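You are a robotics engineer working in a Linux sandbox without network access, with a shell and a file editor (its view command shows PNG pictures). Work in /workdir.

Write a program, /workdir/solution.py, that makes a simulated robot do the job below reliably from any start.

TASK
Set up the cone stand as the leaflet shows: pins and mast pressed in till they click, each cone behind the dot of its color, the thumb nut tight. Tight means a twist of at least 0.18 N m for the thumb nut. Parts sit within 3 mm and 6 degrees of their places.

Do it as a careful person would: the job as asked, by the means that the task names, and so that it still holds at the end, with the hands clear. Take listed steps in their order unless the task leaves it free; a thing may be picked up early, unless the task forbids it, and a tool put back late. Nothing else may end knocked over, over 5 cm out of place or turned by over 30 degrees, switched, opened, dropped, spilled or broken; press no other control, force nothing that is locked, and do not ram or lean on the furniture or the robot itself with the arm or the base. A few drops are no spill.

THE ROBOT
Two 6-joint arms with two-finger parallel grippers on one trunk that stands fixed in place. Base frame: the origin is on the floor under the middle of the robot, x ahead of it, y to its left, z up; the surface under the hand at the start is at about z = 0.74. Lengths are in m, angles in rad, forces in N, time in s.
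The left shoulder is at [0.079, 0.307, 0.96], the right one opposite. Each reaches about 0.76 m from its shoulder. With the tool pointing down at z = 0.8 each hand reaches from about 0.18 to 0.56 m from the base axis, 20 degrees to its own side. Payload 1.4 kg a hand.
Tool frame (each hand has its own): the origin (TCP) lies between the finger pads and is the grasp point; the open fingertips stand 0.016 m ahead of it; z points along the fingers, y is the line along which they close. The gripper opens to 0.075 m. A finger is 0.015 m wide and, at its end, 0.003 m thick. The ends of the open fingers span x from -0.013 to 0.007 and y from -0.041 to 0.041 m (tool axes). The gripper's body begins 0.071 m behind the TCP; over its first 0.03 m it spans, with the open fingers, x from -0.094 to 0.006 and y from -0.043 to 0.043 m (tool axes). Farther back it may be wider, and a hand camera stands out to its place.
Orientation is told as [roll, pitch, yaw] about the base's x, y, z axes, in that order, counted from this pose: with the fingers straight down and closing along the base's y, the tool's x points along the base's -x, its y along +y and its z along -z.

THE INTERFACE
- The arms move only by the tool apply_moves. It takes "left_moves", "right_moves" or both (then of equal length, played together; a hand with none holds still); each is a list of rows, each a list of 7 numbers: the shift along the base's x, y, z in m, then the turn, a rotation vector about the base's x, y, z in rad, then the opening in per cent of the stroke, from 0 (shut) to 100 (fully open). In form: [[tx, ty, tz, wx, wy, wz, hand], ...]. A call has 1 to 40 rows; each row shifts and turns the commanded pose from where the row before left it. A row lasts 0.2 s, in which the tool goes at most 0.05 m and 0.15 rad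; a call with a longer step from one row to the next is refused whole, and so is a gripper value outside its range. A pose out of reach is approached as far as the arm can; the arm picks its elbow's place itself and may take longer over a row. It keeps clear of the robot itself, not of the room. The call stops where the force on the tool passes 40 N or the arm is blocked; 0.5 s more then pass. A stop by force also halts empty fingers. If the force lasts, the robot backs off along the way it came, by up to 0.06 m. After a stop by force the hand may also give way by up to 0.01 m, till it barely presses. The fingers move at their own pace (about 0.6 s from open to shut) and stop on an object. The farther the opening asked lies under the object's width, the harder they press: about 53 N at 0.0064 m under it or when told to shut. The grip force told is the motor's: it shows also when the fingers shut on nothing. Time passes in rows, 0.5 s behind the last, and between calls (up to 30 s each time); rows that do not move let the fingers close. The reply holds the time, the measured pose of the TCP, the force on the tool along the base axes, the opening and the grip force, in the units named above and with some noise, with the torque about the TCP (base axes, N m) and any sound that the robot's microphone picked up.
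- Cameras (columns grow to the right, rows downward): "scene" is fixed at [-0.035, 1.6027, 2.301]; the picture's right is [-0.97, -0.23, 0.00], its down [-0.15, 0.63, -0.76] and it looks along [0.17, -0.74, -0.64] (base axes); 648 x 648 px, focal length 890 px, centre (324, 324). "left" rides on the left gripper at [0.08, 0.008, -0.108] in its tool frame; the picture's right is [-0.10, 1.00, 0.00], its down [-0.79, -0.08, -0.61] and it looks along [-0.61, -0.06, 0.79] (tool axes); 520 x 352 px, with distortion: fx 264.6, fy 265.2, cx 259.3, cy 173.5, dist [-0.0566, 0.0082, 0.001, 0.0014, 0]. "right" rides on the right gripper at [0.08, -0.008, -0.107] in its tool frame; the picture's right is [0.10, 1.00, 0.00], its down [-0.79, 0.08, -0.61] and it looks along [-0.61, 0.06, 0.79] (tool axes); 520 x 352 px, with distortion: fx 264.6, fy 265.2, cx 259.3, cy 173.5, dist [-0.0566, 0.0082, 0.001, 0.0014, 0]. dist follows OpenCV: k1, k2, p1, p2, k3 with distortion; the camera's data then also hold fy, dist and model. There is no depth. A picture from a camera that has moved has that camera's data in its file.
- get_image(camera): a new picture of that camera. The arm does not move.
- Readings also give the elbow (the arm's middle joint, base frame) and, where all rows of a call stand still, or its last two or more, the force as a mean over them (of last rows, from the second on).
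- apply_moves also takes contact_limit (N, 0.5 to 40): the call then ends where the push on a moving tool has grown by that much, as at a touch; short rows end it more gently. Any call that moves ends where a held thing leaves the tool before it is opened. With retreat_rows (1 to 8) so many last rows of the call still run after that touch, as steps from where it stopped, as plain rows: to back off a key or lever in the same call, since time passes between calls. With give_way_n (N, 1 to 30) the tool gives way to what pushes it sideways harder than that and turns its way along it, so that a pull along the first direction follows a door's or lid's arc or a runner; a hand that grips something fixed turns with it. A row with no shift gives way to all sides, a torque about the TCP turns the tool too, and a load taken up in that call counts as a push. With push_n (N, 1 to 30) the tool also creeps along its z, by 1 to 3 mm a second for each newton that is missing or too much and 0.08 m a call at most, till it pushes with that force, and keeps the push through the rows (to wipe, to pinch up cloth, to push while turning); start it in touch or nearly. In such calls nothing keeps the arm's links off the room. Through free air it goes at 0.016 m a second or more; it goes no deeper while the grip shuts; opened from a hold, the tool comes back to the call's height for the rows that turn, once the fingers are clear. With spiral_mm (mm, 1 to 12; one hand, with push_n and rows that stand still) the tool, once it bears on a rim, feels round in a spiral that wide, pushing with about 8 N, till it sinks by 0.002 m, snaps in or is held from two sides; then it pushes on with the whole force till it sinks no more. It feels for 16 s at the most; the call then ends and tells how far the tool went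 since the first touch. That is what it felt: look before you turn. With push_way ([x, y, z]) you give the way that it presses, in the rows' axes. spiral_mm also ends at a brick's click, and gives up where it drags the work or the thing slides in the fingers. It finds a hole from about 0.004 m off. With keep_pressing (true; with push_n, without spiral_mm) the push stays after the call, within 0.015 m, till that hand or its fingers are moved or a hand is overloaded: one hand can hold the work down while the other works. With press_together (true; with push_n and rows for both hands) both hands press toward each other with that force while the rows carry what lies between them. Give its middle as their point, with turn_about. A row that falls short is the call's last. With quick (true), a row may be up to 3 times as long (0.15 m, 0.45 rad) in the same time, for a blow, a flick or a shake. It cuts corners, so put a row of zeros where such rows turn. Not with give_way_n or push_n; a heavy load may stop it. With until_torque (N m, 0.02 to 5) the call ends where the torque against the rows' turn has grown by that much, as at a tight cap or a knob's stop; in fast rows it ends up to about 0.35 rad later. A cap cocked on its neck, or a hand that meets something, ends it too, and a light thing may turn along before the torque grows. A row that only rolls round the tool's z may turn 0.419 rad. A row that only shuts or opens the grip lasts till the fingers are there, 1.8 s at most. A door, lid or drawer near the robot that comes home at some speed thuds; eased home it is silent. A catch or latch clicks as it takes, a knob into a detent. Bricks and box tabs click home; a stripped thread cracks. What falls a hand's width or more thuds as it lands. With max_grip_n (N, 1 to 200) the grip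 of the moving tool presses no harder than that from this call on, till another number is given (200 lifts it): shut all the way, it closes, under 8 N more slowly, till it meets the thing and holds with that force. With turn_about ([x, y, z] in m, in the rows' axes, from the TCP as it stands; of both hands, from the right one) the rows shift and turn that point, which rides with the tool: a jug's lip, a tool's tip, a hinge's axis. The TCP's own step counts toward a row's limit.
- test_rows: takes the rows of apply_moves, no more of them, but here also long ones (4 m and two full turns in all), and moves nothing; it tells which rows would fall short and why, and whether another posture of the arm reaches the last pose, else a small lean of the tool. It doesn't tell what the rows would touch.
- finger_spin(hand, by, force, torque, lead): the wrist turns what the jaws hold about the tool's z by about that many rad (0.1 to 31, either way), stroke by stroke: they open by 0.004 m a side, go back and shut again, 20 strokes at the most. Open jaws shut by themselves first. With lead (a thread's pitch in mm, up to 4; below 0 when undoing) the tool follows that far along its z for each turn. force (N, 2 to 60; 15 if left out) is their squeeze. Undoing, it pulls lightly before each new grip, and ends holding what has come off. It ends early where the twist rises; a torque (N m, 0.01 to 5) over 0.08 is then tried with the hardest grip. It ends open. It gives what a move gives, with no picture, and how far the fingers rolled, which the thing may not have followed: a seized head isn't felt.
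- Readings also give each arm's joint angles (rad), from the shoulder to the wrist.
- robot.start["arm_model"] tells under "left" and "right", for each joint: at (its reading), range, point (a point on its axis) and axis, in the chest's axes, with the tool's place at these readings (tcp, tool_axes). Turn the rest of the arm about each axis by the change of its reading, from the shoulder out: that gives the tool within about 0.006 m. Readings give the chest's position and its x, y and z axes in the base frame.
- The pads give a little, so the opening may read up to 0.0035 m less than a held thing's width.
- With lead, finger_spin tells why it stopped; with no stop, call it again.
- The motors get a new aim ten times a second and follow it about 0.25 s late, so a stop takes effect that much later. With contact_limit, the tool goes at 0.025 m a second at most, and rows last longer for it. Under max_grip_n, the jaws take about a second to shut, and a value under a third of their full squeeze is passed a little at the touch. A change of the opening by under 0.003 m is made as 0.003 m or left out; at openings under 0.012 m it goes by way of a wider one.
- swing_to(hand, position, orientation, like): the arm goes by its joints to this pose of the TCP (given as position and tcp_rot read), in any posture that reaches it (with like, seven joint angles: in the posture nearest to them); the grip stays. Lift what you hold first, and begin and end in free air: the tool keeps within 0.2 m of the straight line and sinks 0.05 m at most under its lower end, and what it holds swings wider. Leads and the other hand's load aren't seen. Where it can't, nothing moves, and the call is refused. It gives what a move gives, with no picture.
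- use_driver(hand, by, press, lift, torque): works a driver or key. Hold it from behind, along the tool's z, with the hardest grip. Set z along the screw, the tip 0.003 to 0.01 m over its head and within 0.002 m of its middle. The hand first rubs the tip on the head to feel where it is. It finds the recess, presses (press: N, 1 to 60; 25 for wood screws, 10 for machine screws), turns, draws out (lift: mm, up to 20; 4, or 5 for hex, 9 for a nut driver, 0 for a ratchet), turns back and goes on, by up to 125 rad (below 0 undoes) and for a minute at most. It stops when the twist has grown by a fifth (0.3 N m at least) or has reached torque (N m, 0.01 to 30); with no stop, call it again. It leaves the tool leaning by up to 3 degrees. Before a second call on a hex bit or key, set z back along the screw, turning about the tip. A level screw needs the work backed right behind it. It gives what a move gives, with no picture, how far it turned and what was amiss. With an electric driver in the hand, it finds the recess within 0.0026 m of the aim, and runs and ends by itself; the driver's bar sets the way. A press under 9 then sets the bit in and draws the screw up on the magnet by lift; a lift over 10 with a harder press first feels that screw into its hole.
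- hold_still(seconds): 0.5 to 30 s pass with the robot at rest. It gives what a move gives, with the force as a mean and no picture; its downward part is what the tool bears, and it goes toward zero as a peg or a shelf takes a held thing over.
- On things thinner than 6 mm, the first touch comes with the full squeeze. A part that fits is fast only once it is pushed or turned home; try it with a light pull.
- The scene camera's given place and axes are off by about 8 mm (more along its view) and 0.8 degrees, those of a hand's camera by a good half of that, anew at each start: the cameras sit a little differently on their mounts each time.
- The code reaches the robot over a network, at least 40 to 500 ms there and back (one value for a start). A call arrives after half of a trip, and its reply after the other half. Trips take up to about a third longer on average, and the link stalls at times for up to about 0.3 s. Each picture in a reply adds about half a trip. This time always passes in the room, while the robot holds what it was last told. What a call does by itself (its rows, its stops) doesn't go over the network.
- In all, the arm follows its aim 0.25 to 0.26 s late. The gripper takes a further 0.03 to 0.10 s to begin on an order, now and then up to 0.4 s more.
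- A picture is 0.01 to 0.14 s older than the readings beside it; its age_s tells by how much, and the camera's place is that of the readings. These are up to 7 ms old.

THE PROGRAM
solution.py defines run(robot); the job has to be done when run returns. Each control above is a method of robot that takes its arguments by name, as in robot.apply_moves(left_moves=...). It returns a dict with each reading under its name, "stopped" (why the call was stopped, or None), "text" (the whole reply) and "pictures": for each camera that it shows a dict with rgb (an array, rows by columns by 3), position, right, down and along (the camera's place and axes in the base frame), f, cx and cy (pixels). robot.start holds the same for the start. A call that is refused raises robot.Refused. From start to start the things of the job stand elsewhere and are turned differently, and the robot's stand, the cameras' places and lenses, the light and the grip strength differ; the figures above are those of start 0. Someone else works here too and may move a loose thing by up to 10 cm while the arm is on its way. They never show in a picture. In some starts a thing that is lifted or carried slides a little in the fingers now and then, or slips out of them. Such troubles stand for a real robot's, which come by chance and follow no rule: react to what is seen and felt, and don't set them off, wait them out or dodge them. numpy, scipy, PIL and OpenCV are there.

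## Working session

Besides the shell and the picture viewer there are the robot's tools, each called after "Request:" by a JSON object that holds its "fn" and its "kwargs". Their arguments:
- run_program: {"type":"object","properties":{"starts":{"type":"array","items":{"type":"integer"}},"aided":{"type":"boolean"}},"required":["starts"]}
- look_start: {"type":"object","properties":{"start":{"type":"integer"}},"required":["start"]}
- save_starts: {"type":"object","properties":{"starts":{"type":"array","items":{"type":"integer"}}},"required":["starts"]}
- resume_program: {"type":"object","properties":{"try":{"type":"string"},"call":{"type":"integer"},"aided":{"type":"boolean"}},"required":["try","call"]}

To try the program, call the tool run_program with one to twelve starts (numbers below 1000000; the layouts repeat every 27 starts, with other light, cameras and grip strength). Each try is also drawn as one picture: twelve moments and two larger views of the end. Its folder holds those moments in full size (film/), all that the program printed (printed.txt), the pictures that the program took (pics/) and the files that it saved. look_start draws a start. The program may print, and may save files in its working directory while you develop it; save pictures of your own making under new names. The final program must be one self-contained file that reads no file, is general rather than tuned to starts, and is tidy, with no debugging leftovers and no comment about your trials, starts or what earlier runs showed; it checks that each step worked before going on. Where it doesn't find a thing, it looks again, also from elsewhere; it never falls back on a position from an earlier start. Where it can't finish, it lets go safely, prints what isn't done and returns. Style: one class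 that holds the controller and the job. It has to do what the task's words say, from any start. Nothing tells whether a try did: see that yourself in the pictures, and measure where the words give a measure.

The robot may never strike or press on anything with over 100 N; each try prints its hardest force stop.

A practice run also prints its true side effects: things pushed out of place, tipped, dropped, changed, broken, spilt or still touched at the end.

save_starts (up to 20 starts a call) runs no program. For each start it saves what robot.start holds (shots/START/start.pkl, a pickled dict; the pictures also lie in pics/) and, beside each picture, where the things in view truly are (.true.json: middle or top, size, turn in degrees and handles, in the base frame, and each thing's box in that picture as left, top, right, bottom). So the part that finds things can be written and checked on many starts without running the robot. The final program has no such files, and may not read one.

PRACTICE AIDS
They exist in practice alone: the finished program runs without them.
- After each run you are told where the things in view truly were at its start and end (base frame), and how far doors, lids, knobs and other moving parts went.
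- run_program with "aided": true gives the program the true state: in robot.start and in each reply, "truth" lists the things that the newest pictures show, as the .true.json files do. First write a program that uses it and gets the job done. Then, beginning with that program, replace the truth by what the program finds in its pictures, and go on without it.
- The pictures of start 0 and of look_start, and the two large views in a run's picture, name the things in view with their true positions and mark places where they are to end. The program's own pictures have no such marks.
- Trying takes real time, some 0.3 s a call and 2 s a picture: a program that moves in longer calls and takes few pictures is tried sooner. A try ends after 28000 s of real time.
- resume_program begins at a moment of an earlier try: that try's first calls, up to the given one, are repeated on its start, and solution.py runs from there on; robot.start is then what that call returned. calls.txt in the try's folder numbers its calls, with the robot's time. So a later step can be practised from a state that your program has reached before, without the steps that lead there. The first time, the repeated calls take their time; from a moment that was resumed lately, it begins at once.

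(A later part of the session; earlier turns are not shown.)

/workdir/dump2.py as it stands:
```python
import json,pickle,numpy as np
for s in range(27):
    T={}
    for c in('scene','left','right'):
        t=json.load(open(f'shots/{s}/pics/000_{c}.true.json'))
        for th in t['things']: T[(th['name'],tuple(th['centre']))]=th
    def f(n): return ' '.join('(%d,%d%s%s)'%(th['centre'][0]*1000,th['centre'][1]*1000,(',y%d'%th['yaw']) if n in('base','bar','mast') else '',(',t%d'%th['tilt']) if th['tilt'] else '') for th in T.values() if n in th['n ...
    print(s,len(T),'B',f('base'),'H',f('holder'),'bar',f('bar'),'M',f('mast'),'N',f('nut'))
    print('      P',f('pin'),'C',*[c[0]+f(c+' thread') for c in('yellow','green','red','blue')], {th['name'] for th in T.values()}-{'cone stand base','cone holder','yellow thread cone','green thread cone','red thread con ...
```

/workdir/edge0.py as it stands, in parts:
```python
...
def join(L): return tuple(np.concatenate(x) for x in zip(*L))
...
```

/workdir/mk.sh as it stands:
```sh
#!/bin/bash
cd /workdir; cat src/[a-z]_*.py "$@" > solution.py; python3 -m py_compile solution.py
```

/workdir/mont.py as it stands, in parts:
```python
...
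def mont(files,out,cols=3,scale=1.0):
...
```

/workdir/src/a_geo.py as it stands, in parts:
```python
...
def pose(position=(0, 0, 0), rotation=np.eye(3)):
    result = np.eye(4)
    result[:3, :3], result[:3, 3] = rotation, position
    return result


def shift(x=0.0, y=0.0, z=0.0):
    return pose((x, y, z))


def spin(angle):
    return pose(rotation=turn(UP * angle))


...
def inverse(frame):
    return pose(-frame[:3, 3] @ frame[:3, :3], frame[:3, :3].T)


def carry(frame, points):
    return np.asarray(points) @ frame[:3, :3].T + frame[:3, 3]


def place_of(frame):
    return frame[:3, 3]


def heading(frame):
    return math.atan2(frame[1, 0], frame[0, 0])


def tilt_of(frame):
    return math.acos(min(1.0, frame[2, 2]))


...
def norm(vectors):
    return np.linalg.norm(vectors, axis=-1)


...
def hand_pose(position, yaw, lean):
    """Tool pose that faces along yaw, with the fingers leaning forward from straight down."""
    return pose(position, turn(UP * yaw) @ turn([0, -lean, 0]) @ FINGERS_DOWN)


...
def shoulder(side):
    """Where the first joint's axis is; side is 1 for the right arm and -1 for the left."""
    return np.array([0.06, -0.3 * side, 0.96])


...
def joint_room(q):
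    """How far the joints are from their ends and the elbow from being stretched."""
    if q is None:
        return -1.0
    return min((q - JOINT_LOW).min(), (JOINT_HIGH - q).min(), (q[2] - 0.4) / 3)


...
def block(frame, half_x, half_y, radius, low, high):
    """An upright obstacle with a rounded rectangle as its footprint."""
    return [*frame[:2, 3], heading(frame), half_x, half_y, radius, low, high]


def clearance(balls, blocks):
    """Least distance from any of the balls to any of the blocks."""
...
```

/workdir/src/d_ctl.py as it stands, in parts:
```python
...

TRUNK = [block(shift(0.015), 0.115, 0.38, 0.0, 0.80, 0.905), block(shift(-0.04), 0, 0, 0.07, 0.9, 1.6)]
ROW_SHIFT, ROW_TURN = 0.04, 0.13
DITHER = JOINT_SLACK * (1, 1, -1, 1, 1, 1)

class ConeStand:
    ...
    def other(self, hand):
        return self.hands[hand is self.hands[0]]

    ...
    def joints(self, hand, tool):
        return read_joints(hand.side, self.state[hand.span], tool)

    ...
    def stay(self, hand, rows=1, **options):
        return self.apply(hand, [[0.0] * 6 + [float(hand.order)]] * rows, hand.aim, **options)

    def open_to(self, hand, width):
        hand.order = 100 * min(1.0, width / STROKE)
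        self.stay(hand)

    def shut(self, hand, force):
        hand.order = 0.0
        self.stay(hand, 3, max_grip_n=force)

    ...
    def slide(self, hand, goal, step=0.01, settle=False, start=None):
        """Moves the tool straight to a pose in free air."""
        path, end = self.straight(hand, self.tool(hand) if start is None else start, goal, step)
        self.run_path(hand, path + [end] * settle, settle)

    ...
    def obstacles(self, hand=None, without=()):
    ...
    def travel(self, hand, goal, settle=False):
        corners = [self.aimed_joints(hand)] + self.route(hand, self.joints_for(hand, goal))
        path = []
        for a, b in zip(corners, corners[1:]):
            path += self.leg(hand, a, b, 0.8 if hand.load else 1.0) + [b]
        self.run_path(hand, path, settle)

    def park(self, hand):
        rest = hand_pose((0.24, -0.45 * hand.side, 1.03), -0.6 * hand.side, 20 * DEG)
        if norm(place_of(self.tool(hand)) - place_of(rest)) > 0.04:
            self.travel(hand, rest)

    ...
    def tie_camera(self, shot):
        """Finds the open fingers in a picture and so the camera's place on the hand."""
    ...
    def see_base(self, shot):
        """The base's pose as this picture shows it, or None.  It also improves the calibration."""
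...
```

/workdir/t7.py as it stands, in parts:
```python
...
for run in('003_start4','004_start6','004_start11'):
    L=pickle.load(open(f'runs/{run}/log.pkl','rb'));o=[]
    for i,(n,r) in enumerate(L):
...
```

```bash
cd /workdir; python3 dump2.py | head -120; ls shots/4 shots/4/pics; cat shots/4/pics/000_scene.true.json | head -60
```

```text
0 16 B (456,-80,y-90) H (365,287) (308,-70) (366,202) (272,222,t18) bar (304,-442,y95) M (509,270,y-86) N (511,170)
      P (426,324) (430,264) (434,204) (438,145) C y(487,-445) g(391,-284) r(401,-452) b(483,-317) 
1 16 B (493,-142,y-87) H (348,267) (628,99,t11) (447,268) (358,37,t14) bar (370,-453,y-89) M (577,205,y-92) N (568,105)
      P (499,268) (497,208) (494,148) (492,88) C y(570,-498) g(464,-377) r(455,-512) b(546,-377) 
2 16 B (432,64,y-84) H (332,592) (467,538,t12) (286,162) (375,323) bar (275,-132,y-81,t14) M (516,415,y-90) N (511,315)
      P (436,475) (436,415) (436,355) (436,295) C y(521,-329) g(411,-170) r(401,-305) b(489,-147) 
3 16 B (406,-80,y-90) H (299,412,t11) (378,391,t15) (260,312) (242,-29) bar (328,-249,y-180,t24) M (480,261,y-99) N (474,145)
      P (410,333) (401,273) (392,214) (383,155) C y(440,-485) g(372,-339) r(350,-456) b(461,-333) 
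4 16 B (404,60,y-88) H (225,417,t17) (263,11) (210,331,t10) (289,602) bar (293,-321,y98) M (466,415,y-90) N (461,315)
      P (386,475) (386,415) (386,355) (386,295) C y(485,-320) g(394,-166) r(385,-312) b(476,-186) 
5 16 B (417,-26,y-93) H (285,280) (277,204) (218,396,t13) (630,249) bar (238,-242,y-91) M (466,315,y-90) N (451,202)
      P (386,375) (386,315) (386,255) (386,195) C y(436,-424) g(350,-277) r(336,-411) b(462,-247) 
6 16 B (406,20,y-90) H (229,504) (266,53) (253,271) (533,358) bar (213,-387,y101,t32) M (466,365,y-90) N (461,265)
      P (386,425) (386,365) (386,305) (386,245) C y(457,-376) g(361,-222) r(350,-357) b(473,-264) 
7 16 B (456,-130,y-90) H (325,361) (481,420) (303,-203) (293,61) bar (309,-442,y83) M (516,215,y-90) N (501,124)
      P (436,275) (436,215) (436,155) (436,95) C y(482,-488) g(421,-363) r(400,-497) b(514,-339) 
8 16 B (453,20,y-96) H (239,456) (345,546) (595,255) (329,344) bar (327,-308,y110) M (516,365,y-90) N (511,265)
      P (436,425) (436,365) (436,305) (436,245) C y(550,-351) g(443,-219) r(440,-355) b(534,-183) 
9 16 B (436,-27,y-96) H (313,497) (286,293) (287,88) (686,305) bar (323,-437,y87) M (516,315,y-90) N (524,213)
      P (436,375) (436,315) (436,255) (436,195) C y(529,-417) g(414,-251) r(419,-404) b(513,-284) 
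10 16 B (414,6,y-89) H (236,521) (230,77) (281,219) (358,541) bar (234,-98,y106,t3) M (483,358,y-89) N (480,258)
      P (402,416) (403,356) (404,296) (405,236) C y(454,-371) g(348,-215) r(354,-359) b(479,-205) 
11 16 B (385,-30,y-91) H (349,479) (208,267,t10) (242,-5) (324,321) bar (266,-345,y-90) M (466,315,y-90) N (470,224)
      P (386,375) (386,315) (386,255) (386,195) C y(464,-429) g(355,-286) r(351,-405) b(456,-295) 
12 16 B (496,20,y-86) H (518,553) (353,477,t11) (350,81) (592,429) bar (306,-376,y-91) M (576,357,y-89) N (572,257)
      P (495,416) (496,356) (496,296) (497,236) C y(561,-362) g(469,-218) r(461,-353) b(575,-222) 
13 16 B (551,-37,y-90) H (527,444,t12) (360,337,t10) (667,273,t10) (418,-113) bar (359,-323,y89) M (616,305,y-101) N (592,208)
      P (548,379) (537,320) (526,261) (515,202) C y(601,-415) g(511,-270) r(501,-405) b(608,-275) 
14 16 B (557,-89,y-87) H (435,278) (411,58) (491,462) (392,-111) bar (379,-337,y-76,t9) M (616,265,y-90) N (595,170)
      P (536,325) (536,265) (536,205) (536,145) C y(622,-458) g(526,-326) r(520,-461) b(620,-301) 
15 16 B (567,-76,y-88) H (507,468) (463,241) (743,249) (471,125) bar (433,-500,y78) M (616,265,y-90) N (594,164)
      P (536,325) (536,265) (536,205) (536,145) C y(620,-428) g(545,-318) r(527,-452) b(638,-281) 
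16 16 B (430,13,y-90) H (563,183,t11) (358,519) (234,82) (620,406) bar (261,-172,y-90) M (516,365,y-90) N (511,265)
      P (436,425) (436,365) (436,305) (436,245) C y(514,-371) g(435,-220) r(415,-354) b(524,-267) 
17 16 B (488,-86,y-93) H (348,31) (306,195) (416,256) (541,389,t11) bar (339,-229,y82,t3) M (584,266,y-91) N (577,166)
      P (505,327) (504,267) (502,207) (501,147) C y(533,-433) g(442,-298) r(439,-454) b(537,-320) 
18 16 B (500,27,y-90) H (407,518) (348,277) (359,-45) (575,507) bar (388,-213,y-90) M (560,362,y-90) N (555,262)
      P (480,422) (480,362) (480,302) (480,242) C y(558,-357) g(470,-211) r(458,-345) b(550,-252) 
19 16 B (570,-73,y-93) H (452,162) (702,40) (370,-6) (382,-165) bar (378,-454,y-90) M (616,265,y-90) N (611,165)
      P (536,325) (536,265) (536,205) (536,145) C y(559,-440) g(472,-281) r(477,-463) b(563,-308) 
20 16 B (560,-27,y-90) H (358,296,t10) (430,487) (461,180) (380,9) bar (449,-394,y86) M (616,315,y-90) N (602,195)
      P (536,375) (536,315) (536,255) (536,195) C y(615,-420) g(525,-232) r(516,-403) b(626,-270) 
21 16 B (502,76,y-85) H (340,176) (601,607) (367,-23) (598,507) bar (416,-237,y-179) M (566,415,y-90) N (561,315)
      P (486,475) (486,415) (486,355) (486,295) C y(557,-328) g(474,-179) r(458,-313) b(575,-147) 
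22 16 B (392,-76,y-89) H (210,184,t10) (321,310) (333,142) (259,37) bar (222,-339,y-92) M (466,265,y-90) N (461,165)
      P (386,325) (386,265) (386,205) (386,145) C y(487,-449) g(378,-302) r(387,-452) b(477,-329) 
23 16 B (515,15,y-96) H (364,489,t11) (593,417) (409,279) bar (348,-270,y-68) M (566,365,y-90) N (561,265)
      P (486,425) (486,365) (486,305) (486,245) C y(580,-333) g(471,-217) r(465,-352) b(556,-221) {'cone stand thread parts board'}
24 16 B (404,-32,y-95) H (506,459) (259,28) (293,208) (233,-139) bar (286,-346,y-94) M (466,315,y-90) N (469,228)
      P (386,375) (386,315) (386,255) (386,195) C y(465,-429) g(386,-278) r(366,-412) b(479,-309) 
25 16 B (470,-85,y-90) H (367,352) (662,247) (351,31) (331,-170) bar (316,-409,y-83) M (506,273,y-91) N (484,159)
      P (427,335) (426,275) (424,215) (423,155) C y(507,-458) g(401,-324) r(407,-459) b(499,-338) 
26 16 B (416,-29,y-86) H (244,188) (223,291,t14) (276,-98) (266,-9) bar (215,-273,y-84,t15) M (466,330,y-87) N (467,229)
      P (383,385) (386,325) (390,265) (393,205) C y(438,-412) g(340,-258) r(339,-400) b(447,-243) 
shots/4:
pics
start.pkl

shots/4/pics:
000_left.json
000_left.png
000_left.true.json
000_right.json
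000_right.png
000_right.true.json
000_scene.json
000_scene.png
000_scene.true.json
{"time_s": 0.0, "things": [{"name": "cone stand base", "centre": [0.404, 0.06, 0.762], "size": [0.292, 0.132, 0.045], "yaw": -88.0, "tilt": 0, "foot_top_z": [0.74, 0.785], "box": [212, 212, 333, 333]}, {"name": "cone holder", "centre": [0.225, 0.417, 0.762], "size": [0.053, 0.05, 0.03], "yaw": 111.0, "tilt": 17, "foot_top_z": [0.738, 0.786], "box": [305, 421, 343, 461]}, {"name": "yellow thread cone", "centre": [0.485, -0.32, 0.791], "size": [0.055, 0.055, 0.086], "yaw": -89.0, "tilt": 0, "foot_top_z": [0.748, 0.834], "box": [279, 106, 305, 152]}, {"name": "cone holder", "centre": [0.263, 0.011, 0.755], "size": [0.053, 0.05, 0.03], "yaw": -118.0, "tilt": 0, "foot_top_z": [0.74, 0.77], "box": [349, 247, 380, 277]}, {"name": "green thread cone", "centre": [0.394, -0.166, 0.791], "size": [0.055, 0.055, 0.086], "yaw": 23.0, "tilt": 0, "foot_top_z": [0.748, 0.834], "box": [302, 152, 331, 204]}, {"name": "cone holder", "centre": [0.21, 0.331, 0.759], "size": [0.053, 0.05, 0.03], "yaw": -92.0, "tilt": 10, "foot_top_z": [0.74, 0.779], "box": [332, 381, 369, 419]}, {"name": "red thread cone", "centre": [0.385, -0.312, 0.791], "size": [0.055, 0.055, 0.086], "yaw": -89.0, "tilt": 0, "foot_top_z": [0.748, 0.834], "box": [326, 115, 352, 164]}, {"name": "cone holder", "centre": [0.289, 0.602, 0.755], "size": [0.053, 0.05, 0.03], "yaw": -48.0, "tilt": 0, "foot_top_z": [0.74, 0.77], "box": [218, 525, 262, 570]}, {"name": "blue thread cone", "centre": [0.476, -0.186, 0.791], "size": [0.055, 0.055, 0.086], "yaw": 6.0, "tilt": 0, "foot_top_z": [0.748, 0.834]}, {"name": "thread guide bar", "centre": [0.293, -0.321, 0.756], "size": [0.244, 0.022, 0.016], "yaw": 98.0, "tilt": 0, "foot_top_z": [0.748, 0.764], "box":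 [377, 123, 395, 196]}, {"name": "spool pin", "centre": [0.386, 0.475, 0.793], "size": [0.012, 0.012, 0.082], "yaw": -90.0, "tilt": 0, "foot_top_z": [0.752, 0.834], "box": [190, 408, 204, 450]}, {"name": "spool pin", "centre": [0.386, 0.415, 0.793], "size": [0.012, 0.012, 0.082], "yaw": -90.0, "tilt": 0, "foot_top_z": [0.752, 0.834], "box": [206, 376, 219, 418]}, {"name": "spool pin", "centre": [0.386, 0.355, 0.793], "size": [0.012, 0.012, 0.082], "yaw": -90.0, "tilt": 0, "foot_top_z": [0.752, 0.834], "box": [221, 346, 233, 387]}, {"name": "spool pin", "centre": [0.386, 0.295, 0.793], "size": [0.012, 0.012, 0.082], "yaw": -90.0, "tilt": 0, "foot_top_z": [0.752, 0.834], "box": [235, 319, 246, 359]}, {"name": "square mast", "centre": [0.466, 0.415, 0.843], "size": [0.012, 0.012, 0.19], "yaw": -90.0, "tilt": 0, "foot_top_z": [0.748, 0.938], "box": [140, 308, 165, 401]}, {"name": "thumb nut", "centre": [0.461, 0.315, 0.755], "size": [0.026, 0.025, 0.015], "yaw": -90.0, "tilt": 0, "foot_top_z": [0.748, 0.763], "box": [181, 351, 199, 370]}]}
```

View /workdir/start0/pics/000_scene.png

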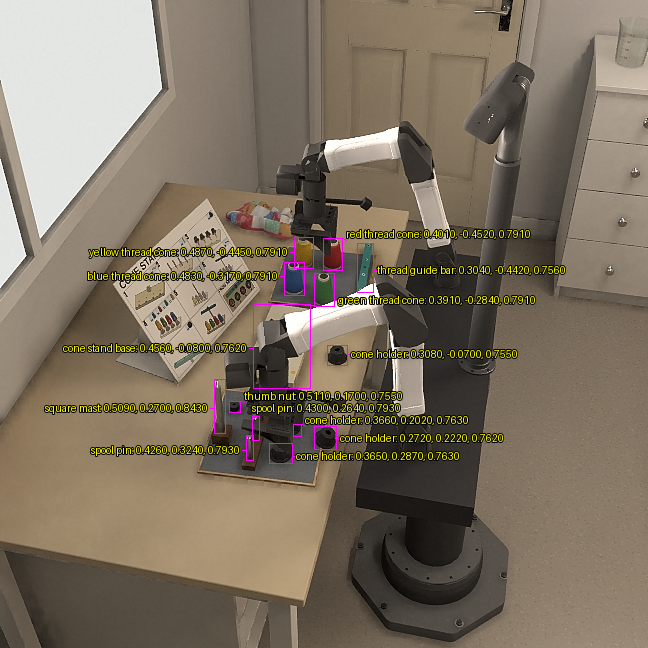

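```bash
cd /workdir; cat mont.py; cat xlib.py; cat e2.py; python3 -c "
import pickle
for r in ['003_start4','004_start6','004_start11']:
    L=pickle.load(open(f'runs/{r}/log.pkl','rb'))
    print(r,len(L),[(i,t) for i,(t,x) in enumerate(L) if x.get('pictures')])
"; ls runs runs/*
```

```text
import sys,glob,cv2,numpy as np
def mont(files,out,cols=3,scale=1.0):
    ims=[]
    for f in files:
        m=cv2.imread(f) if isinstance(f,str) else f
        if isinstance(f,str):
            m=cv2.resize(m,(int(520*scale),int(352*scale)),interpolation=cv2.INTER_CUBIC)
            cv2.putText(m,f.split('/')[-1],(4,m.shape[0]-6),0,.5,(0,255,255),1)
        ims.append(m)
    while len(ims)%cols: ims.append(ims[0]*0)
    cv2.imwrite(out,np.vstack([np.hstack(ims[i:i+cols]) for i in range(0,len(ims),cols)]))
if __name__=='__main__': mont(sys.argv[4:],sys.argv[1],int(sys.argv[2]),float(sys.argv[3]))
import pickle,time
class X:
    def __init__(s,robot):
        s.r=robot;s.last=robot.start;s.log=[];s.cmd={h:s.pose(h) for h in SG};s.op={h:100 for h in SG}
        s.log.append(('start',robot.start))
    def pose(s,h): return np.array(s.last[h+'_position']),Rot.from_euler('xyz',s.last[h+'_tcp_rot']).as_matrix()@R0
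    def call(s,name,tag='',**k):
        t=time.time();r=getattr(s.r,name)(**k)
        if 'left_position' in r: s.last=r
        s.log.append((name+':'+tag,r));s.dt=time.time()-t
        return r
    def go(s,h,p,R=None,v=.03,w=.12,still=1,**k):
        p=np.array(p,float);p0,Ra=s.cmd[h];R=Ra if R is None else R
        d=p-p0;a=logr(R@Ra.T);n=max(1,int(np.ceil(max(np.linalg.norm(d)/v,np.linalg.norm(a)/w))))
        rows=[[*(d/n),*(a/n),s.op[h]]]*n+[[0]*6+[s.op[h]]]*still
        r=s.call('apply_moves',**{h+'_moves':[[float(x) for x in y] for y in rows]},**k);s.cmd[h]=(p,R)
        pm,Rm=s.pose(h)
        print(h,'go',np.round(p,4),'err',np.round((pm-p)*1000,1),np.round(np.degrees(logr(Rm@R.T)),1),'F',r[h+'_ft_force'],'op',r[h+'_opening'],r['stopped'],list(r.get('pictures',{})),'t',r['time_s'],round(s.dt,2))
        return r
    def pic(s,h,tag=''):
        r=s.call('get_image',tag,camera=h);s.log[-1]=(s.log[-1][0],{**s.last,**r});return r
    def save(s): pickle.dump(s.log,open('log.pkl','wb'))
    def q(s,h): return ik(h,*s.pose(h))
    def path(s,h,poses,tag='',quiet=False,**k):
        rows=[];p0,Ra=s.cmd[h]
        for p,R in poses:
            rows.append([float(a) for a in(*(p-p0),*logr(R@Ra.T),s.op[h])]);p0,Ra=p,R
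        r=s.call('apply_moves',tag,**{h+'_moves':rows},**k);s.cmd[h]=(p0,Ra);r['cmd']=s.cmd[h];pm,Rm=s.pose(h)
        extra=[l for l in r['text'].split('\n') if not l.startswith(('time_s','left_','right_','chest')) and 'joints allow' not in l]
        if not quiet or extra: print(h,tag,np.round(pm,4),'err',np.round((pm-p0)*1000,1),'dq',np.round((ik(h,p0,Ra)-s.q(h))*1000),'F',r[h+'_ft_force'],'op',r[h+'_opening'],r['stopped'] or '','t',r['time_s'],*extra)
        return r
    def jgo(s,h,p,R,tag='',**k):
        q0=ik(h,*s.cmd[h]);q1=ik(h,np.array(p,float),R)
        for n in range(1,39):
            P=[fk(h,q0+(q1-q0)*i/n) for i in range(n+1)]
            if all(np.linalg.norm(a[0]-b[0])<.04 and np.linalg.norm(logr(a[1]@b[1].T))<.14 for a,b in zip(P,P[1:])): break
        return s.path(h,P[1:]+P[-1:],tag,**k)
    def lin(s,h,p,R=None,n=1,tag='',still=0,**k):
        p0,Ra=s.cmd[h];R=Ra if R is None else R;a=logr(R@Ra.T);p=np.array(p,float)
        return s.path(h,[(p0+(p-p0)*i/n,rv(a*i/n)@Ra) for i in list(range(1,n+1))+[n]*still],tag,**k)
    def grip(s,h,op,n=1,**k):
        s.op[h]=op;return s.path(h,[s.cmd[h]]*n,'grip',**k)
def run(robot):
    x=X(robot);D=np.radians;rng=np.random.default_rng(1)
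    B=np.array([t for t in robot.start['truth'] if 'base' in t['name']][0]['centre'])
    try:
        for h in SG: x.jgo(h,[.30,-.36*SG[h],.97],tool_rot(0,D(10)))
        for h in SG:
            s=SG[h];az=math.atan2(B[1]+.3*s,B[0]-.06)
            x.jgo(h,[B[0]-.06,B[1],.93],tool_rot(az,D(10)))
            x.jgo(h,[B[0]-.04,B[1],.83],tool_rot(0,D(15)))
            for op in(100,70,40,15,0,100):
                x.grip(h,op,3);x.pic(h,'finger')
            n=0
            while n<16:
                yaw=az+D(rng.uniform(-60,50))*s;lean=D(rng.uniform(-5,40));R=tool_rot(yaw,lean)
                al=R@[-.61,0,.79];p=B+[0,rng.uniform(-.06,.06),0]-al*rng.uniform(.06,.24)+[0,0,.03]
                if p[2]<.84 or not ok(h,p,R,.1,.8) or np.hypot(p[0]-.06,p[1]+.3*s)<.27: continue
                n+=1;x.jgo(h,p,R,quiet=True);x.pic(h,'cal')
            x.jgo(h,[.30,-.25*s,.97],tool_rot(0,D(10)))
        h='right';R=tool_rot(D(30),D(20));p=np.array([.42,-.08,.9]);DB=np.array([5,16,14,11,8,10])*1e-3
        x.jgo(h,p,R,'arrive')
        x.path(h,[(p,R)]*10,'still')
        for amp,rep in((1.5,1),(2.5,1),(1.5,2)):
            for k in range(3):
                p=p+rng.uniform(-.01,.01,3);q=ik(h,p,R);N=8
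                x.path(h,[fk(h,q+DB*amp*(1-.7*i/N)*(-1)**i*np.array([1,1,-1,1,1,1])) for i in range(N) for _ in range(rep)]+[(p,R)],'dither %s %s'%(amp,rep))
        for k in range(4):
            p=p+rng.uniform(-.02,.02,3);q=ik(h,p,R);x.lin(h,p,R,2,'new')
            for it in range(3):
                qm=x.q(h);e=q-qm;c=q+DB*np.clip(e/.002,-1,1)*.8
                x.path(h,[fk(h,c)],'ff');print('    want',np.round(e*1000,1),'moved',np.round((x.q(h)-qm)*1000,1),'left',np.round((x.pose(h)[0]-p)*1000,1))
        for j in range(6):
            q=x.q(h);x.path(h,[fk(h,q)],'zero',quiet=True);q0=x.q(h)
            for a in(6,12,18,24,12,0,-12):
                x.path(h,[fk(h,q+np.eye(6)[j]*a/1000)],quiet=True);print('J',j,a,np.round((x.q(h)-q0)*1000,1))
        for d in range(4): x.lin(h,x.cmd[h][0]-[0,0,.008],None,3,'down')
        x.jgo('right',[.36,-.06,.92],tool_rot(0,D(0)))
        x.jgo('left',[.33,.16,.97],tool_rot(D(-85),D(45)));x.pic('left','side')
        x.grip('right',0,3);x.pic('left','side')
    finally: x.save()
003_start4 88 [(0, 'start'), (3, 'get_image:'), (5, 'get_image:'), (7, 'get_image:'), (9, 'get_image:'), (11, 'get_image:'), (13, 'get_image:'), (15, 'get_image:'), (17, 'get_image:'), (19, 'get_image:'), (21, 'get_image:'), (23, 'get_image:'), (25, 'get_image:'), (27, 'get_image:'), (29, 'get_image:'), (31, 'get_image:'), (33, 'get_image:'), (62, 'get_image:'), (64, 'get_image:'), (66, 'get_image:'), (68, 'get_image:'), (70, 'get_image:'), (72, 'get_image:'), (74, 'get_image:'), (76, 'get_image:'), (78, 'get_image:'), (80, 'get_image:'), (82, 'get_image:'), (84, 'get_image:'), (86, 'get_image:'), (87, 'get_image:')]
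004_start6 181 [(0, 'start'), (6, 'get_image:finger'), (8, 'get_image:finger'), (10, 'get_image:finger'), (12, 'get_image:finger'), (14, 'get_image:finger'), (16, 'get_image:finger'), (18, 'get_image:cal'), (20, 'get_image:cal'), (22, 'get_image:cal'), (24, 'get_image:cal'), (26, 'get_image:cal'), (28, 'get_image:cal'), (30, 'get_image:cal'), (32, 'get_image:cal'), (34, 'get_image:cal'), (36, 'get_image:cal'), (38, 'get_image:cal'), (40, 'get_image:cal'), (42, 'get_image:cal'), (44, 'get_image:cal'), (46, 'get_image:cal'), (48, 'get_image:cal'), (53, 'get_image:finger'), (55, 'get_image:finger'), (57, 'get_image:finger'), (59, 'get_image:finger'), (61, 'get_image:finger'), (63, 'get_image:finger'), (65, 'get_image:cal'), (67, 'get_image:cal'), (69, 'get_image:cal'), (71, 'get_image:cal'), (73, 'get_image:cal'), (75, 'get_image:cal'), (77, 'get_image:cal'), (79, 'get_image:cal'), (81, 'get_image:cal'), (83, 'get_image:cal'), (85, 'get_image:cal'), (87, 'get_image:cal'), (89, 'get_image:cal'), (91, 'get_image:cal'), (93, 'get_image:cal'), (95, 'get_image:cal'), (178, 'get_image:side'), (180, 'get_image:side')]
004_start11 181 [(0, 'start'), (6, 'get_image:finger'), (8, 'get_image:finger'), (10, 'get_image:finger'), (12, 'get_image:finger'), (14, 'get_image:finger'), (16, 'get_image:finger'), (18, 'get_image:cal'), (20, 'get_image:cal'), (22, 'get_image:cal'), (24, 'get_image:cal'), (26, 'get_image:cal'), (28, 'get_image:cal'), (30, 'get_image:cal'), (32, 'get_image:cal'), (34, 'get_image:cal'), (36, 'get_image:cal'), (38, 'get_image:cal'), (40, 'get_image:cal'), (42, 'get_image:cal'), (44, 'get_image:cal'), (46, 'get_image:cal'), (48, 'get_image:cal'), (53, 'get_image:finger'), (55, 'get_image:finger'), (57, 'get_image:finger'), (59, 'get_image:finger'), (61, 'get_image:finger'),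 (63, 'get_image:finger'), (65, 'get_image:cal'), (67, 'get_image:cal'), (69, 'get_image:cal'), (71, 'get_image:cal'), (73, 'get_image:cal'), (75, 'get_image:cal'), (77, 'get_image:cal'), (79, 'get_image:cal'), (81, 'get_image:cal'), (83, 'get_image:cal'), (85, 'get_image:cal'), (87, 'get_image:cal'), (89, 'get_image:cal'), (91, 'get_image:cal'), (93, 'get_image:cal'), (95, 'get_image:cal'), (178, 'get_image:side'), (180, 'get_image:side')]
runs:
003_start4
004_start11
004_start6

runs/003_start4:
calls.txt
film.png
log.pkl
printed.txt
solution.py

runs/004_start11:
calls.txt
film.png
log.pkl
printed.txt
solution.py

runs/004_start6:
calls.txt
film.png
log.pkl
printed.txt
solution.py
```

```bash
cd /workdir; python3 -c "
import pickle,cv2,numpy as np
from mont import mont
L=pickle.load(open('runs/003_start4/log.pkl','rb'))
ims=[]
for i,(t,x) in enumerate(L):
    if x.get('pictures') and i:
        for k,p in x['pictures'].items():
            m=cv2.resize(p['rgb'][...,::-1].copy(),(520,352));cv2.putText(m,f'{i} {k}',(4,346),0,.5,(0,255,255),1);ims.append(m)
mont(ims[:12],'v/a.png',3);mont(ims[12:24],'v/b.png',3)
"
```

```text
(no output)
```

View /workdir/v/a.png

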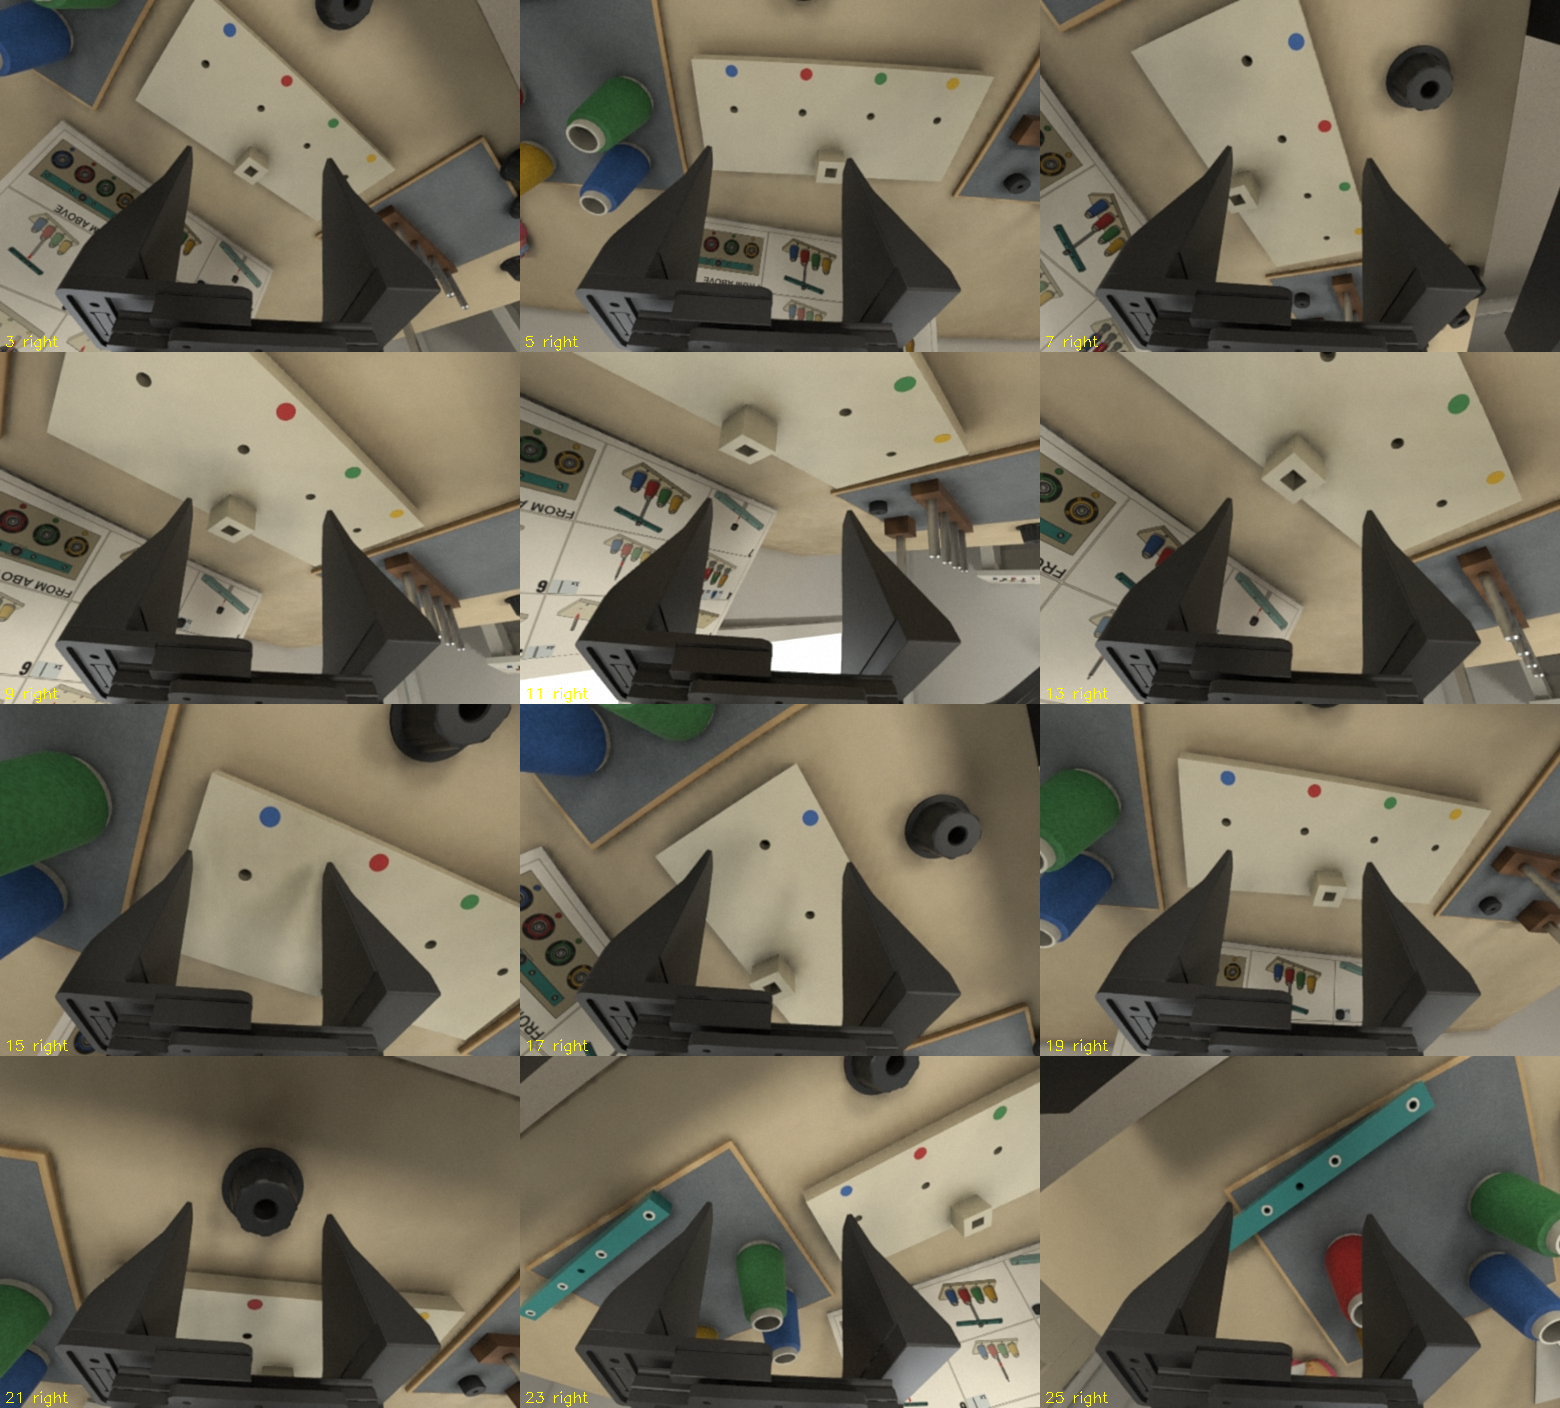

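View /workdir/v/b.png

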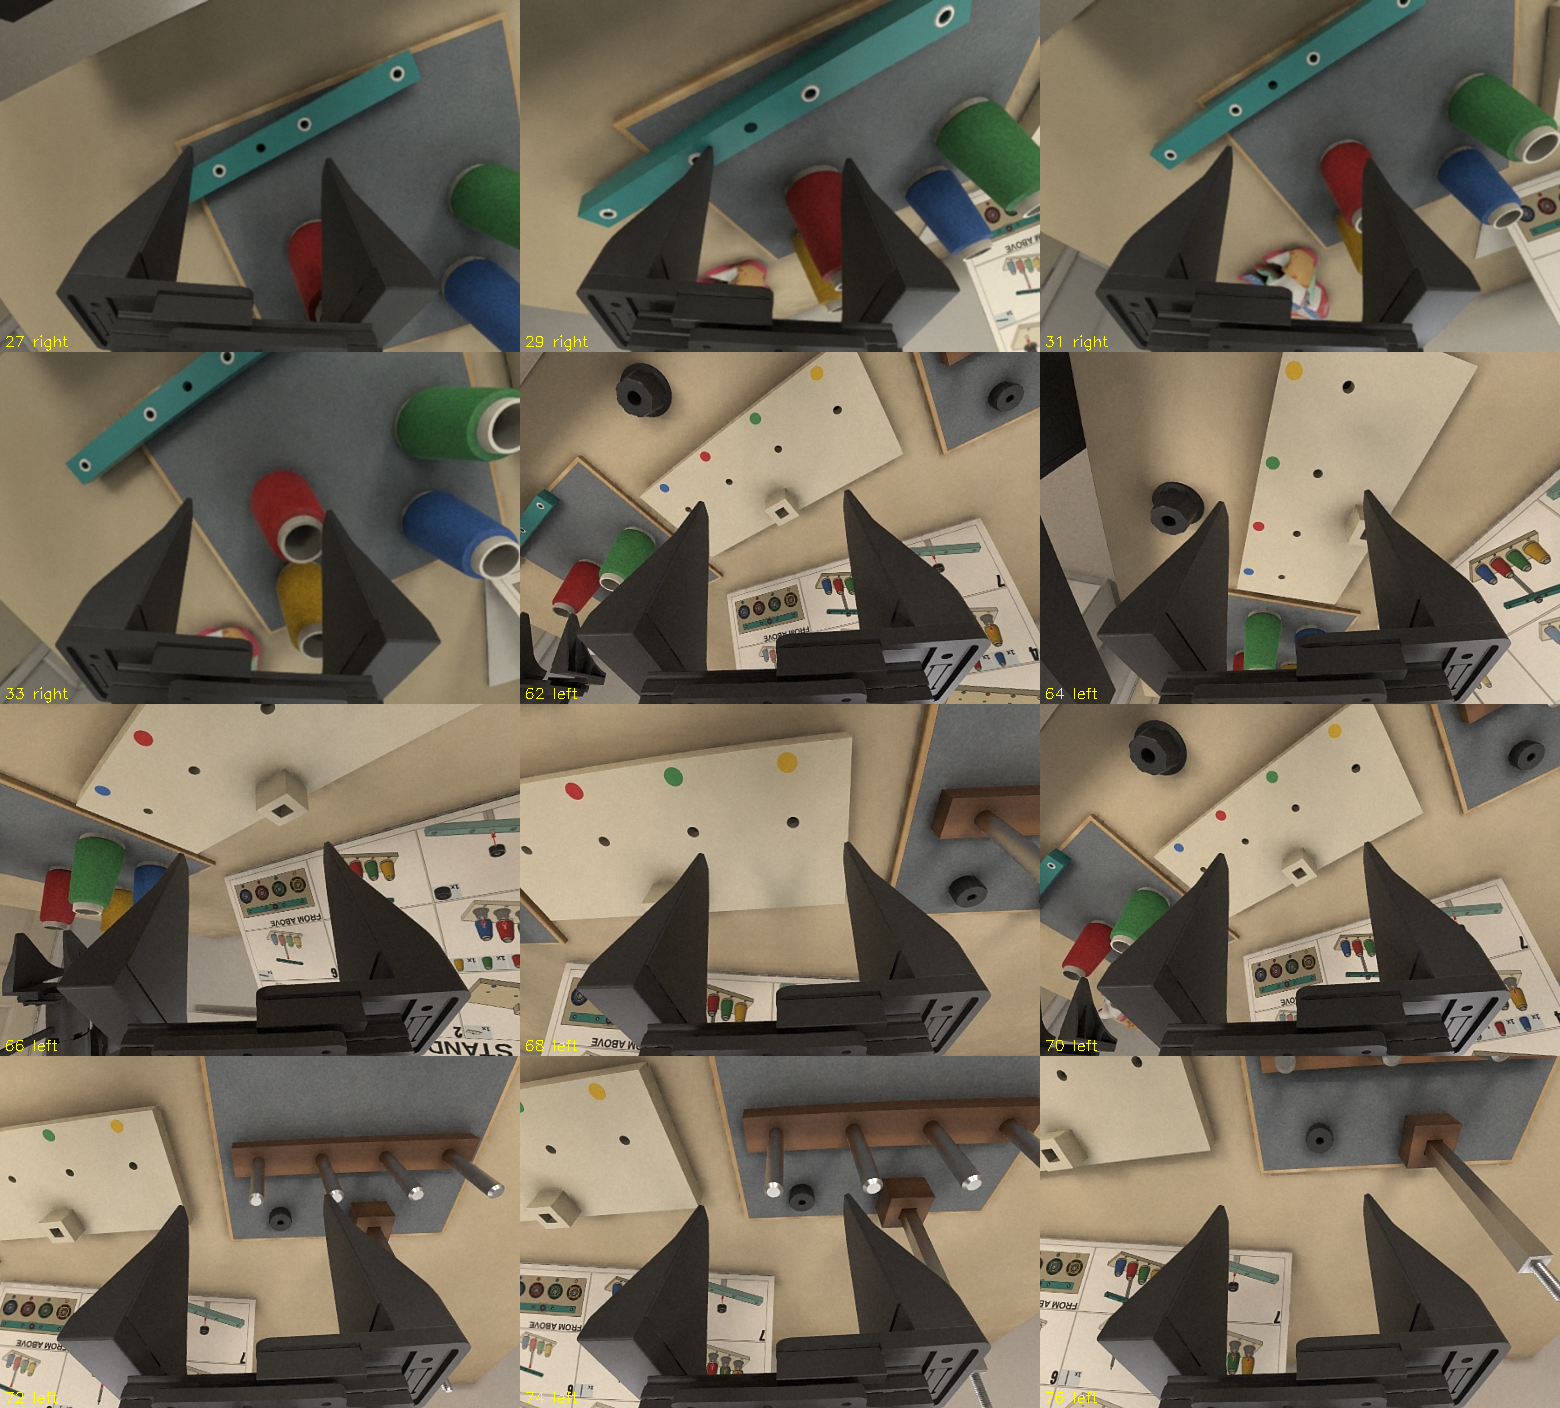

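```bash
cd /workdir; cat > src/c_parts.py <<'EOF'

# ------------------------------------------------------------------------------------ parts
# A part's frame lies in the middle of its underside, with z up; the bar runs along its y.

# Stacked pieces of each kind: half x, half y, corner radius, low and high (mm).
SHAPES = {'pin': [(0, 0, 6, 0, 82)],
          'mast': [(6, 6, 0, 0, 190)],
          'holder': [(0, 0, 26, 0, 5), (0, 0, 19, 5, 30)],
          'cone': [(0, 0, 27.5, 0, 40), (0, 0, 24, 40, 76), (0, 0, 15, 76, 86)],
          'bar': [(11, 122, 0, 0, 16)],
          'nut': [(0, 0, 13, 0, 15)]}


def new_part(kind, frame=None, colour=None):
    return Record(kind=kind, colour=colour, frame=frame, holder=None, grip=None, placed=False)


def piece_corners(half_x, half_y, radius, low, high):
    angles = (np.arange(12) + 0.5) * math.pi / 6
    out = np.c_[np.cos(angles), np.sin(angles)]
    ring = np.sign(out) * (half_x, half_y) + radius * out
    return np.vstack([np.c_[ring, np.full(12, z)] for z in (low, high)]) * MM


def part_hull(part):
    return np.vstack([piece_corners(*piece) for piece in SHAPES[part.kind]])


def part_blocks(part):
    blocks = []
    for piece in SHAPES[part.kind]:
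        heights = carry(part.frame, piece_corners(*piece))[:, 2]
        middle = part.frame @ shift(z=(piece[3] + piece[4]) / 2 * MM)
        blocks.append(block(middle, *np.array(piece[:3]) * MM, heights.min(), heights.max()))
    return blocks


def part_balls(part):
    """Balls (x, y, z, radius) in the part's frame that fill it."""
    balls = []
    for half_x, half_y, radius, low, high in SHAPES[part.kind]:
        size = min(half_x + radius, (high - low) / 2, 12)
        inner = piece_corners(max(half_x - size, 0), 0, max(radius - size, 0), 0, 0)[:12:2] / MM
        balls += [(x, y + along, z, size) for x, y, _ in np.unique(inner.round(1), axis=0)
                  for along in np.linspace(-1, 1, 1 + half_y // 10) * max(half_y - size, 0)
                  for z in np.linspace(low + size, high - size, max(1, int((high - low) / size / 1.5)))]
    return np.array(balls) * MM
EOF
python3 - <<'EOF'
import re
s=open('/workdir/src/d_ctl.py').read()
s=s.replace("TRUNK = [block(shift(0.015), 0.115, 0.38, 0.0, 0.80, 0.905)","TRUNK = [block(shift(0.085), 0.09, 0.48, 0.0, 0.84, 0.905)")
s+='''
    def view_poses(self, hand, target, distances, leans, turns, room=0.025):
        """Clear and reachable tool poses whose camera sees the target past the fingers."""
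        blocks, away = self.obstacles(hand), target - shoulder(hand.side)
        for distance in distances:
            for lean in leans:
                for angle in turns:
                    tool = hand_pose(target, math.atan2(away[1], away[0]) + angle * DEG, lean * DEG)
                    tool = tool @ pose(-place_of(hand.mount) - distance * SIGHT)
                    q = self.joints(hand, tool)
                    if joint_room(q) > 0.06 and clearance(self.balls(hand, q, STROKE), blocks) > room:
                        yield tool

    def calibrate(self, hand):
        """Looks at the base from several sides."""
        self.park(self.other(hand))
        tied, seen, used = False, 0, []
        for x, y, lean in ((0.34, 0.1, 12), (0.37, 0.1, 24), (0.30, 0.1, 2), (0.35, 0.0, 16)):
            self.travel(hand, hand_pose((x, -hand.side * y, 0.99), 0.35 * hand.side, lean * DEG))
            shot = self.look(hand)
            tied = tied or self.tie_camera(shot)
            if tied and self.see_base(shot) is not None:
                break
        else:
            raise RuntimeError(f'the {hand.name} camera does not find the base')
        views = [(tool, self.joints(hand, tool)) for tool in self.view_poses(
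            hand, carry(self.base, (-0.01, 0, BASE_TOP)), (0.2, 0.25, 0.32), (-5, 8, 20, 32), range(-50, 51, 25))]
        while seen < 5 and len(used) < 9:
            used.append(hand.q)
            self.travel(hand, max(views, key=lambda view: norm(np.array(used) - view[1]).min())[0])
            seen += self.see_base(self.look(hand)) is not None
        if seen < 3:
            raise RuntimeError(f'the {hand.name} arm cannot be calibrated')
'''
s=s.replace("DITHER = ","SIGHT = np.array([-math.sin(19 * DEG), 0, math.cos(19 * DEG)])   # past the fingers, tool axes\nDITHER = ",1)
open('/workdir/src/d_ctl.py','w').write(s)
EOF
cat > dev.py <<'EOF'

import pickle, time, traceback, os
np.set_printoptions(precision=1, suppress=True, linewidth=170)
class Logged:
    def __init__(s, robot): s.r = robot; s.start = robot.start; s.Refused = robot.Refused; s.n = 0; s.truth = robot.start.get('truth'); s.t = 0; s.calls = []
    def __getattr__(s, name):
        def call(**k):
            s.n += 1
            r = getattr(s.r, name)(**k)
            if r.get('truth'): s.truth = r['truth']
            s.t = r.get('time_s', s.t)
            extra = [l for l in r['text'].split('\n') if l and not l.startswith(('time_s', 'left_', 'right_', 'chest')) and 'joints allow' not in l]
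            if extra and name != 'get_image': print(f'   [{s.n} t{s.t:.0f}]', ' | '.join(extra)[:400])
            s.calls.append((s.n, name, k, {a: b for a, b in r.items() if a not in ('pictures', 'truth')}))
            return r
        return call
def show(f): return f'{place_of(f)*1000} yaw {heading(f)/DEG:.1f} tilt {tilt_of(f)/DEG:.1f}'
KINDS = {'spool pin': 'pin', 'square mast': 'mast', 'cone holder': 'holder', 'thread guide bar': 'bar', 'thumb nut': 'nut'}
class Dev(ConeStand):
    def __init__(s, robot):
        s.shots = []; s.tag = ''
        super().__init__(Logged(robot))
    def look(s, hand, tag=None):
        shot = super().look(hand)
        s.shots.append(dict(n=s.robot.n, tag=tag or s.tag, hand=hand.name, q=hand.q, opening=hand.opening, state=s.state.copy(), mount=hand.mount, camera=shot.camera, tool=s.tool(hand), other=s.tool(s.other(hand)),
            png=cv2.imencode('.png', shot.rgb)[1], f=shot.focal, c=shot.centre, lens=shot.lens, truth=s.robot.truth))
        return shot
    def truth_parts(s):
        out = []
        for t in s.robot.truth:
            kind = 'cone' if t['name'].endswith('thread cone') else KINDS.get(t['name'])
            if kind:
                f = shift(*t['centre']) @ spin((t['yaw'] + 90) * DEG) @ shift(z=-t['size'][2] / 2)
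                out.append(new_part(kind, f, t['name'].split()[0] if kind == 'cone' else None))
        return out
    def tell(s, *names):
        for t in s.robot.truth:
            if any(n in t['name'] for n in names): print('   truth', t['name'], t['centre'], t['yaw'], t['tilt'], t.get('foot_top_z'))
    def status(s, hand, tag=''):
        print(f'[{s.robot.n} t{s.robot.t:.0f}] {tag} {hand.name} {place_of(s.tool(hand))*1000} F {hand.force} T {hand.torque*100} open {hand.opening*1000:.1f}')
    def checkpoint(s, name):
        pickle.dump({k: v for k, v in s.__dict__.items() if k not in ('robot', 'shots')}, open(f'cp_{name}.pkl', 'wb')); print('checkpoint', name, 'call', s.robot.n)
    def restore(s, path):
        s.__dict__.update(pickle.load(open(path, 'rb')))
    def save(s):
        pickle.dump(dict(shots=s.shots, calls=s.robot.calls), open('log.pkl', 'wb'))
def run(robot):
    s = Dev(robot)
    try: experiment(s)
    except Exception: traceback.print_exc()
    finally: s.save()
EOF
cat > x1.py <<'EOF'
def experiment(s):
    L, R = s.hands
    s.parts = s.truth_parts()
    for hand in (R, L): s.calibrate(hand); print('base', show(s.base), s.robot.t)
    s.tell('base')
    print(s.state[:15]*1000, s.state[15:30]*1000)
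    s.checkpoint('cal')
    pins = sorted([p for p in s.parts if p.kind == 'pin'], key=lambda p: p.frame[1, 3])
    pin = pins[0]; yaw, lean = -20 * DEG, 25 * DEG
    grip = hand_pose(carry(pin.frame, (0, 0, 0.062)), yaw, lean)
    s.open_to(L, 0.04)
    s.travel(L, shift(z=0.05) @ grip, True); s.look(L, 'over pin')
    s.slide(L, grip, settle=True); s.status(L, 'at pin'); s.look(L, 'at pin')
    s.shut(L, 40); s.status(L, 'shut'); s.look(L, 'shut')
    s.slide(L, shift(z=0.05) @ grip, 0.005); s.status(L, 'lifted'); s.look(L, 'lifted'); s.tell('pin')
    pin.holder, L.load, pin.grip = L, pin, inverse(grip) @ pin.frame
    hole = carry(s.base, HOLES[1])
    goal = hand_pose(hole + (0, 0, 0.062), yaw, lean)
    s.travel(L, shift(z=0.03) @ goal, True); s.see_base(s.look(L, 'over hole')); s.tell('pin')
    s.travel(R, hand_pose(hole + (-0.02, -0.1, 0.045), 65 * DEG, 35 * DEG)); s.see_base(s.look(R, 'side'))
    hole = carry(s.base, HOLES[1])
    goal = hand_pose(hole + (0, 0, 0.062), yaw, lean)
    s.slide(L, shift(z=0.004) @ goal, settle=True); s.status(L, 'near'); s.look(L, 'near'); s.look(R, 'near')
    s.checkpoint('near')
    s.stay(L, 2, push_n=20, spiral_mm=4, push_way=[0, 0, -1]); s.status(L, 'spiral'); s.look(L, 'spiral'); s.look(R, 'spiral'); s.tell('pin')
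    s.stay(L, 8, push_n=30, push_way=[0, 0, -1]); s.status(L, 'push'); s.look(L, 'push'); s.look(R, 'push'); s.tell('pin', 'base')
    s.open_to(L, 0.04); s.status(L, 'open'); s.look(R, 'open'); s.tell('pin', 'base')
EOF
./mk.sh dev.py x1.py
cat > shots.py <<'EOF'
import sys,pickle,cv2,numpy as np
from mont import mont
def load(run): 
    L=pickle.load(open(f'runs/{run}/log.pkl','rb'))
    for s in L['shots']: s['rgb']=cv2.imdecode(s['png'],1)
    return L
if __name__=='__main__':
    L=load(sys.argv[1])['shots'];sel=eval('np.r_['+sys.argv[2]+']') if len(sys.argv)>2 else range(len(L))
    cols=int(sys.argv[3]) if len(sys.argv)>3 else 3;sc=float(sys.argv[4]) if len(sys.argv)>4 else 1
    crop=eval(sys.argv[5]) if len(sys.argv)>5 else None
    ims=[]
    for i in sel:
        if i>=len(L): break
        s=L[i];m=s['rgb'][...,::-1]
        if crop: m=m[crop[1]:crop[3],crop[0]:crop[2]]
        m=cv2.resize(m,None,fx=sc,fy=sc,interpolation=cv2.INTER_CUBIC);cv2.putText(m,f"{i} c{s['n']} {s['hand'][0]} {s['tag']}",(4,m.shape[0]-6),0,.5,(0,255,255),1);ims.append(m)
    mont(ims,'v/a.png',cols);print(len(L))
EOF
```

```text
(no output)
```

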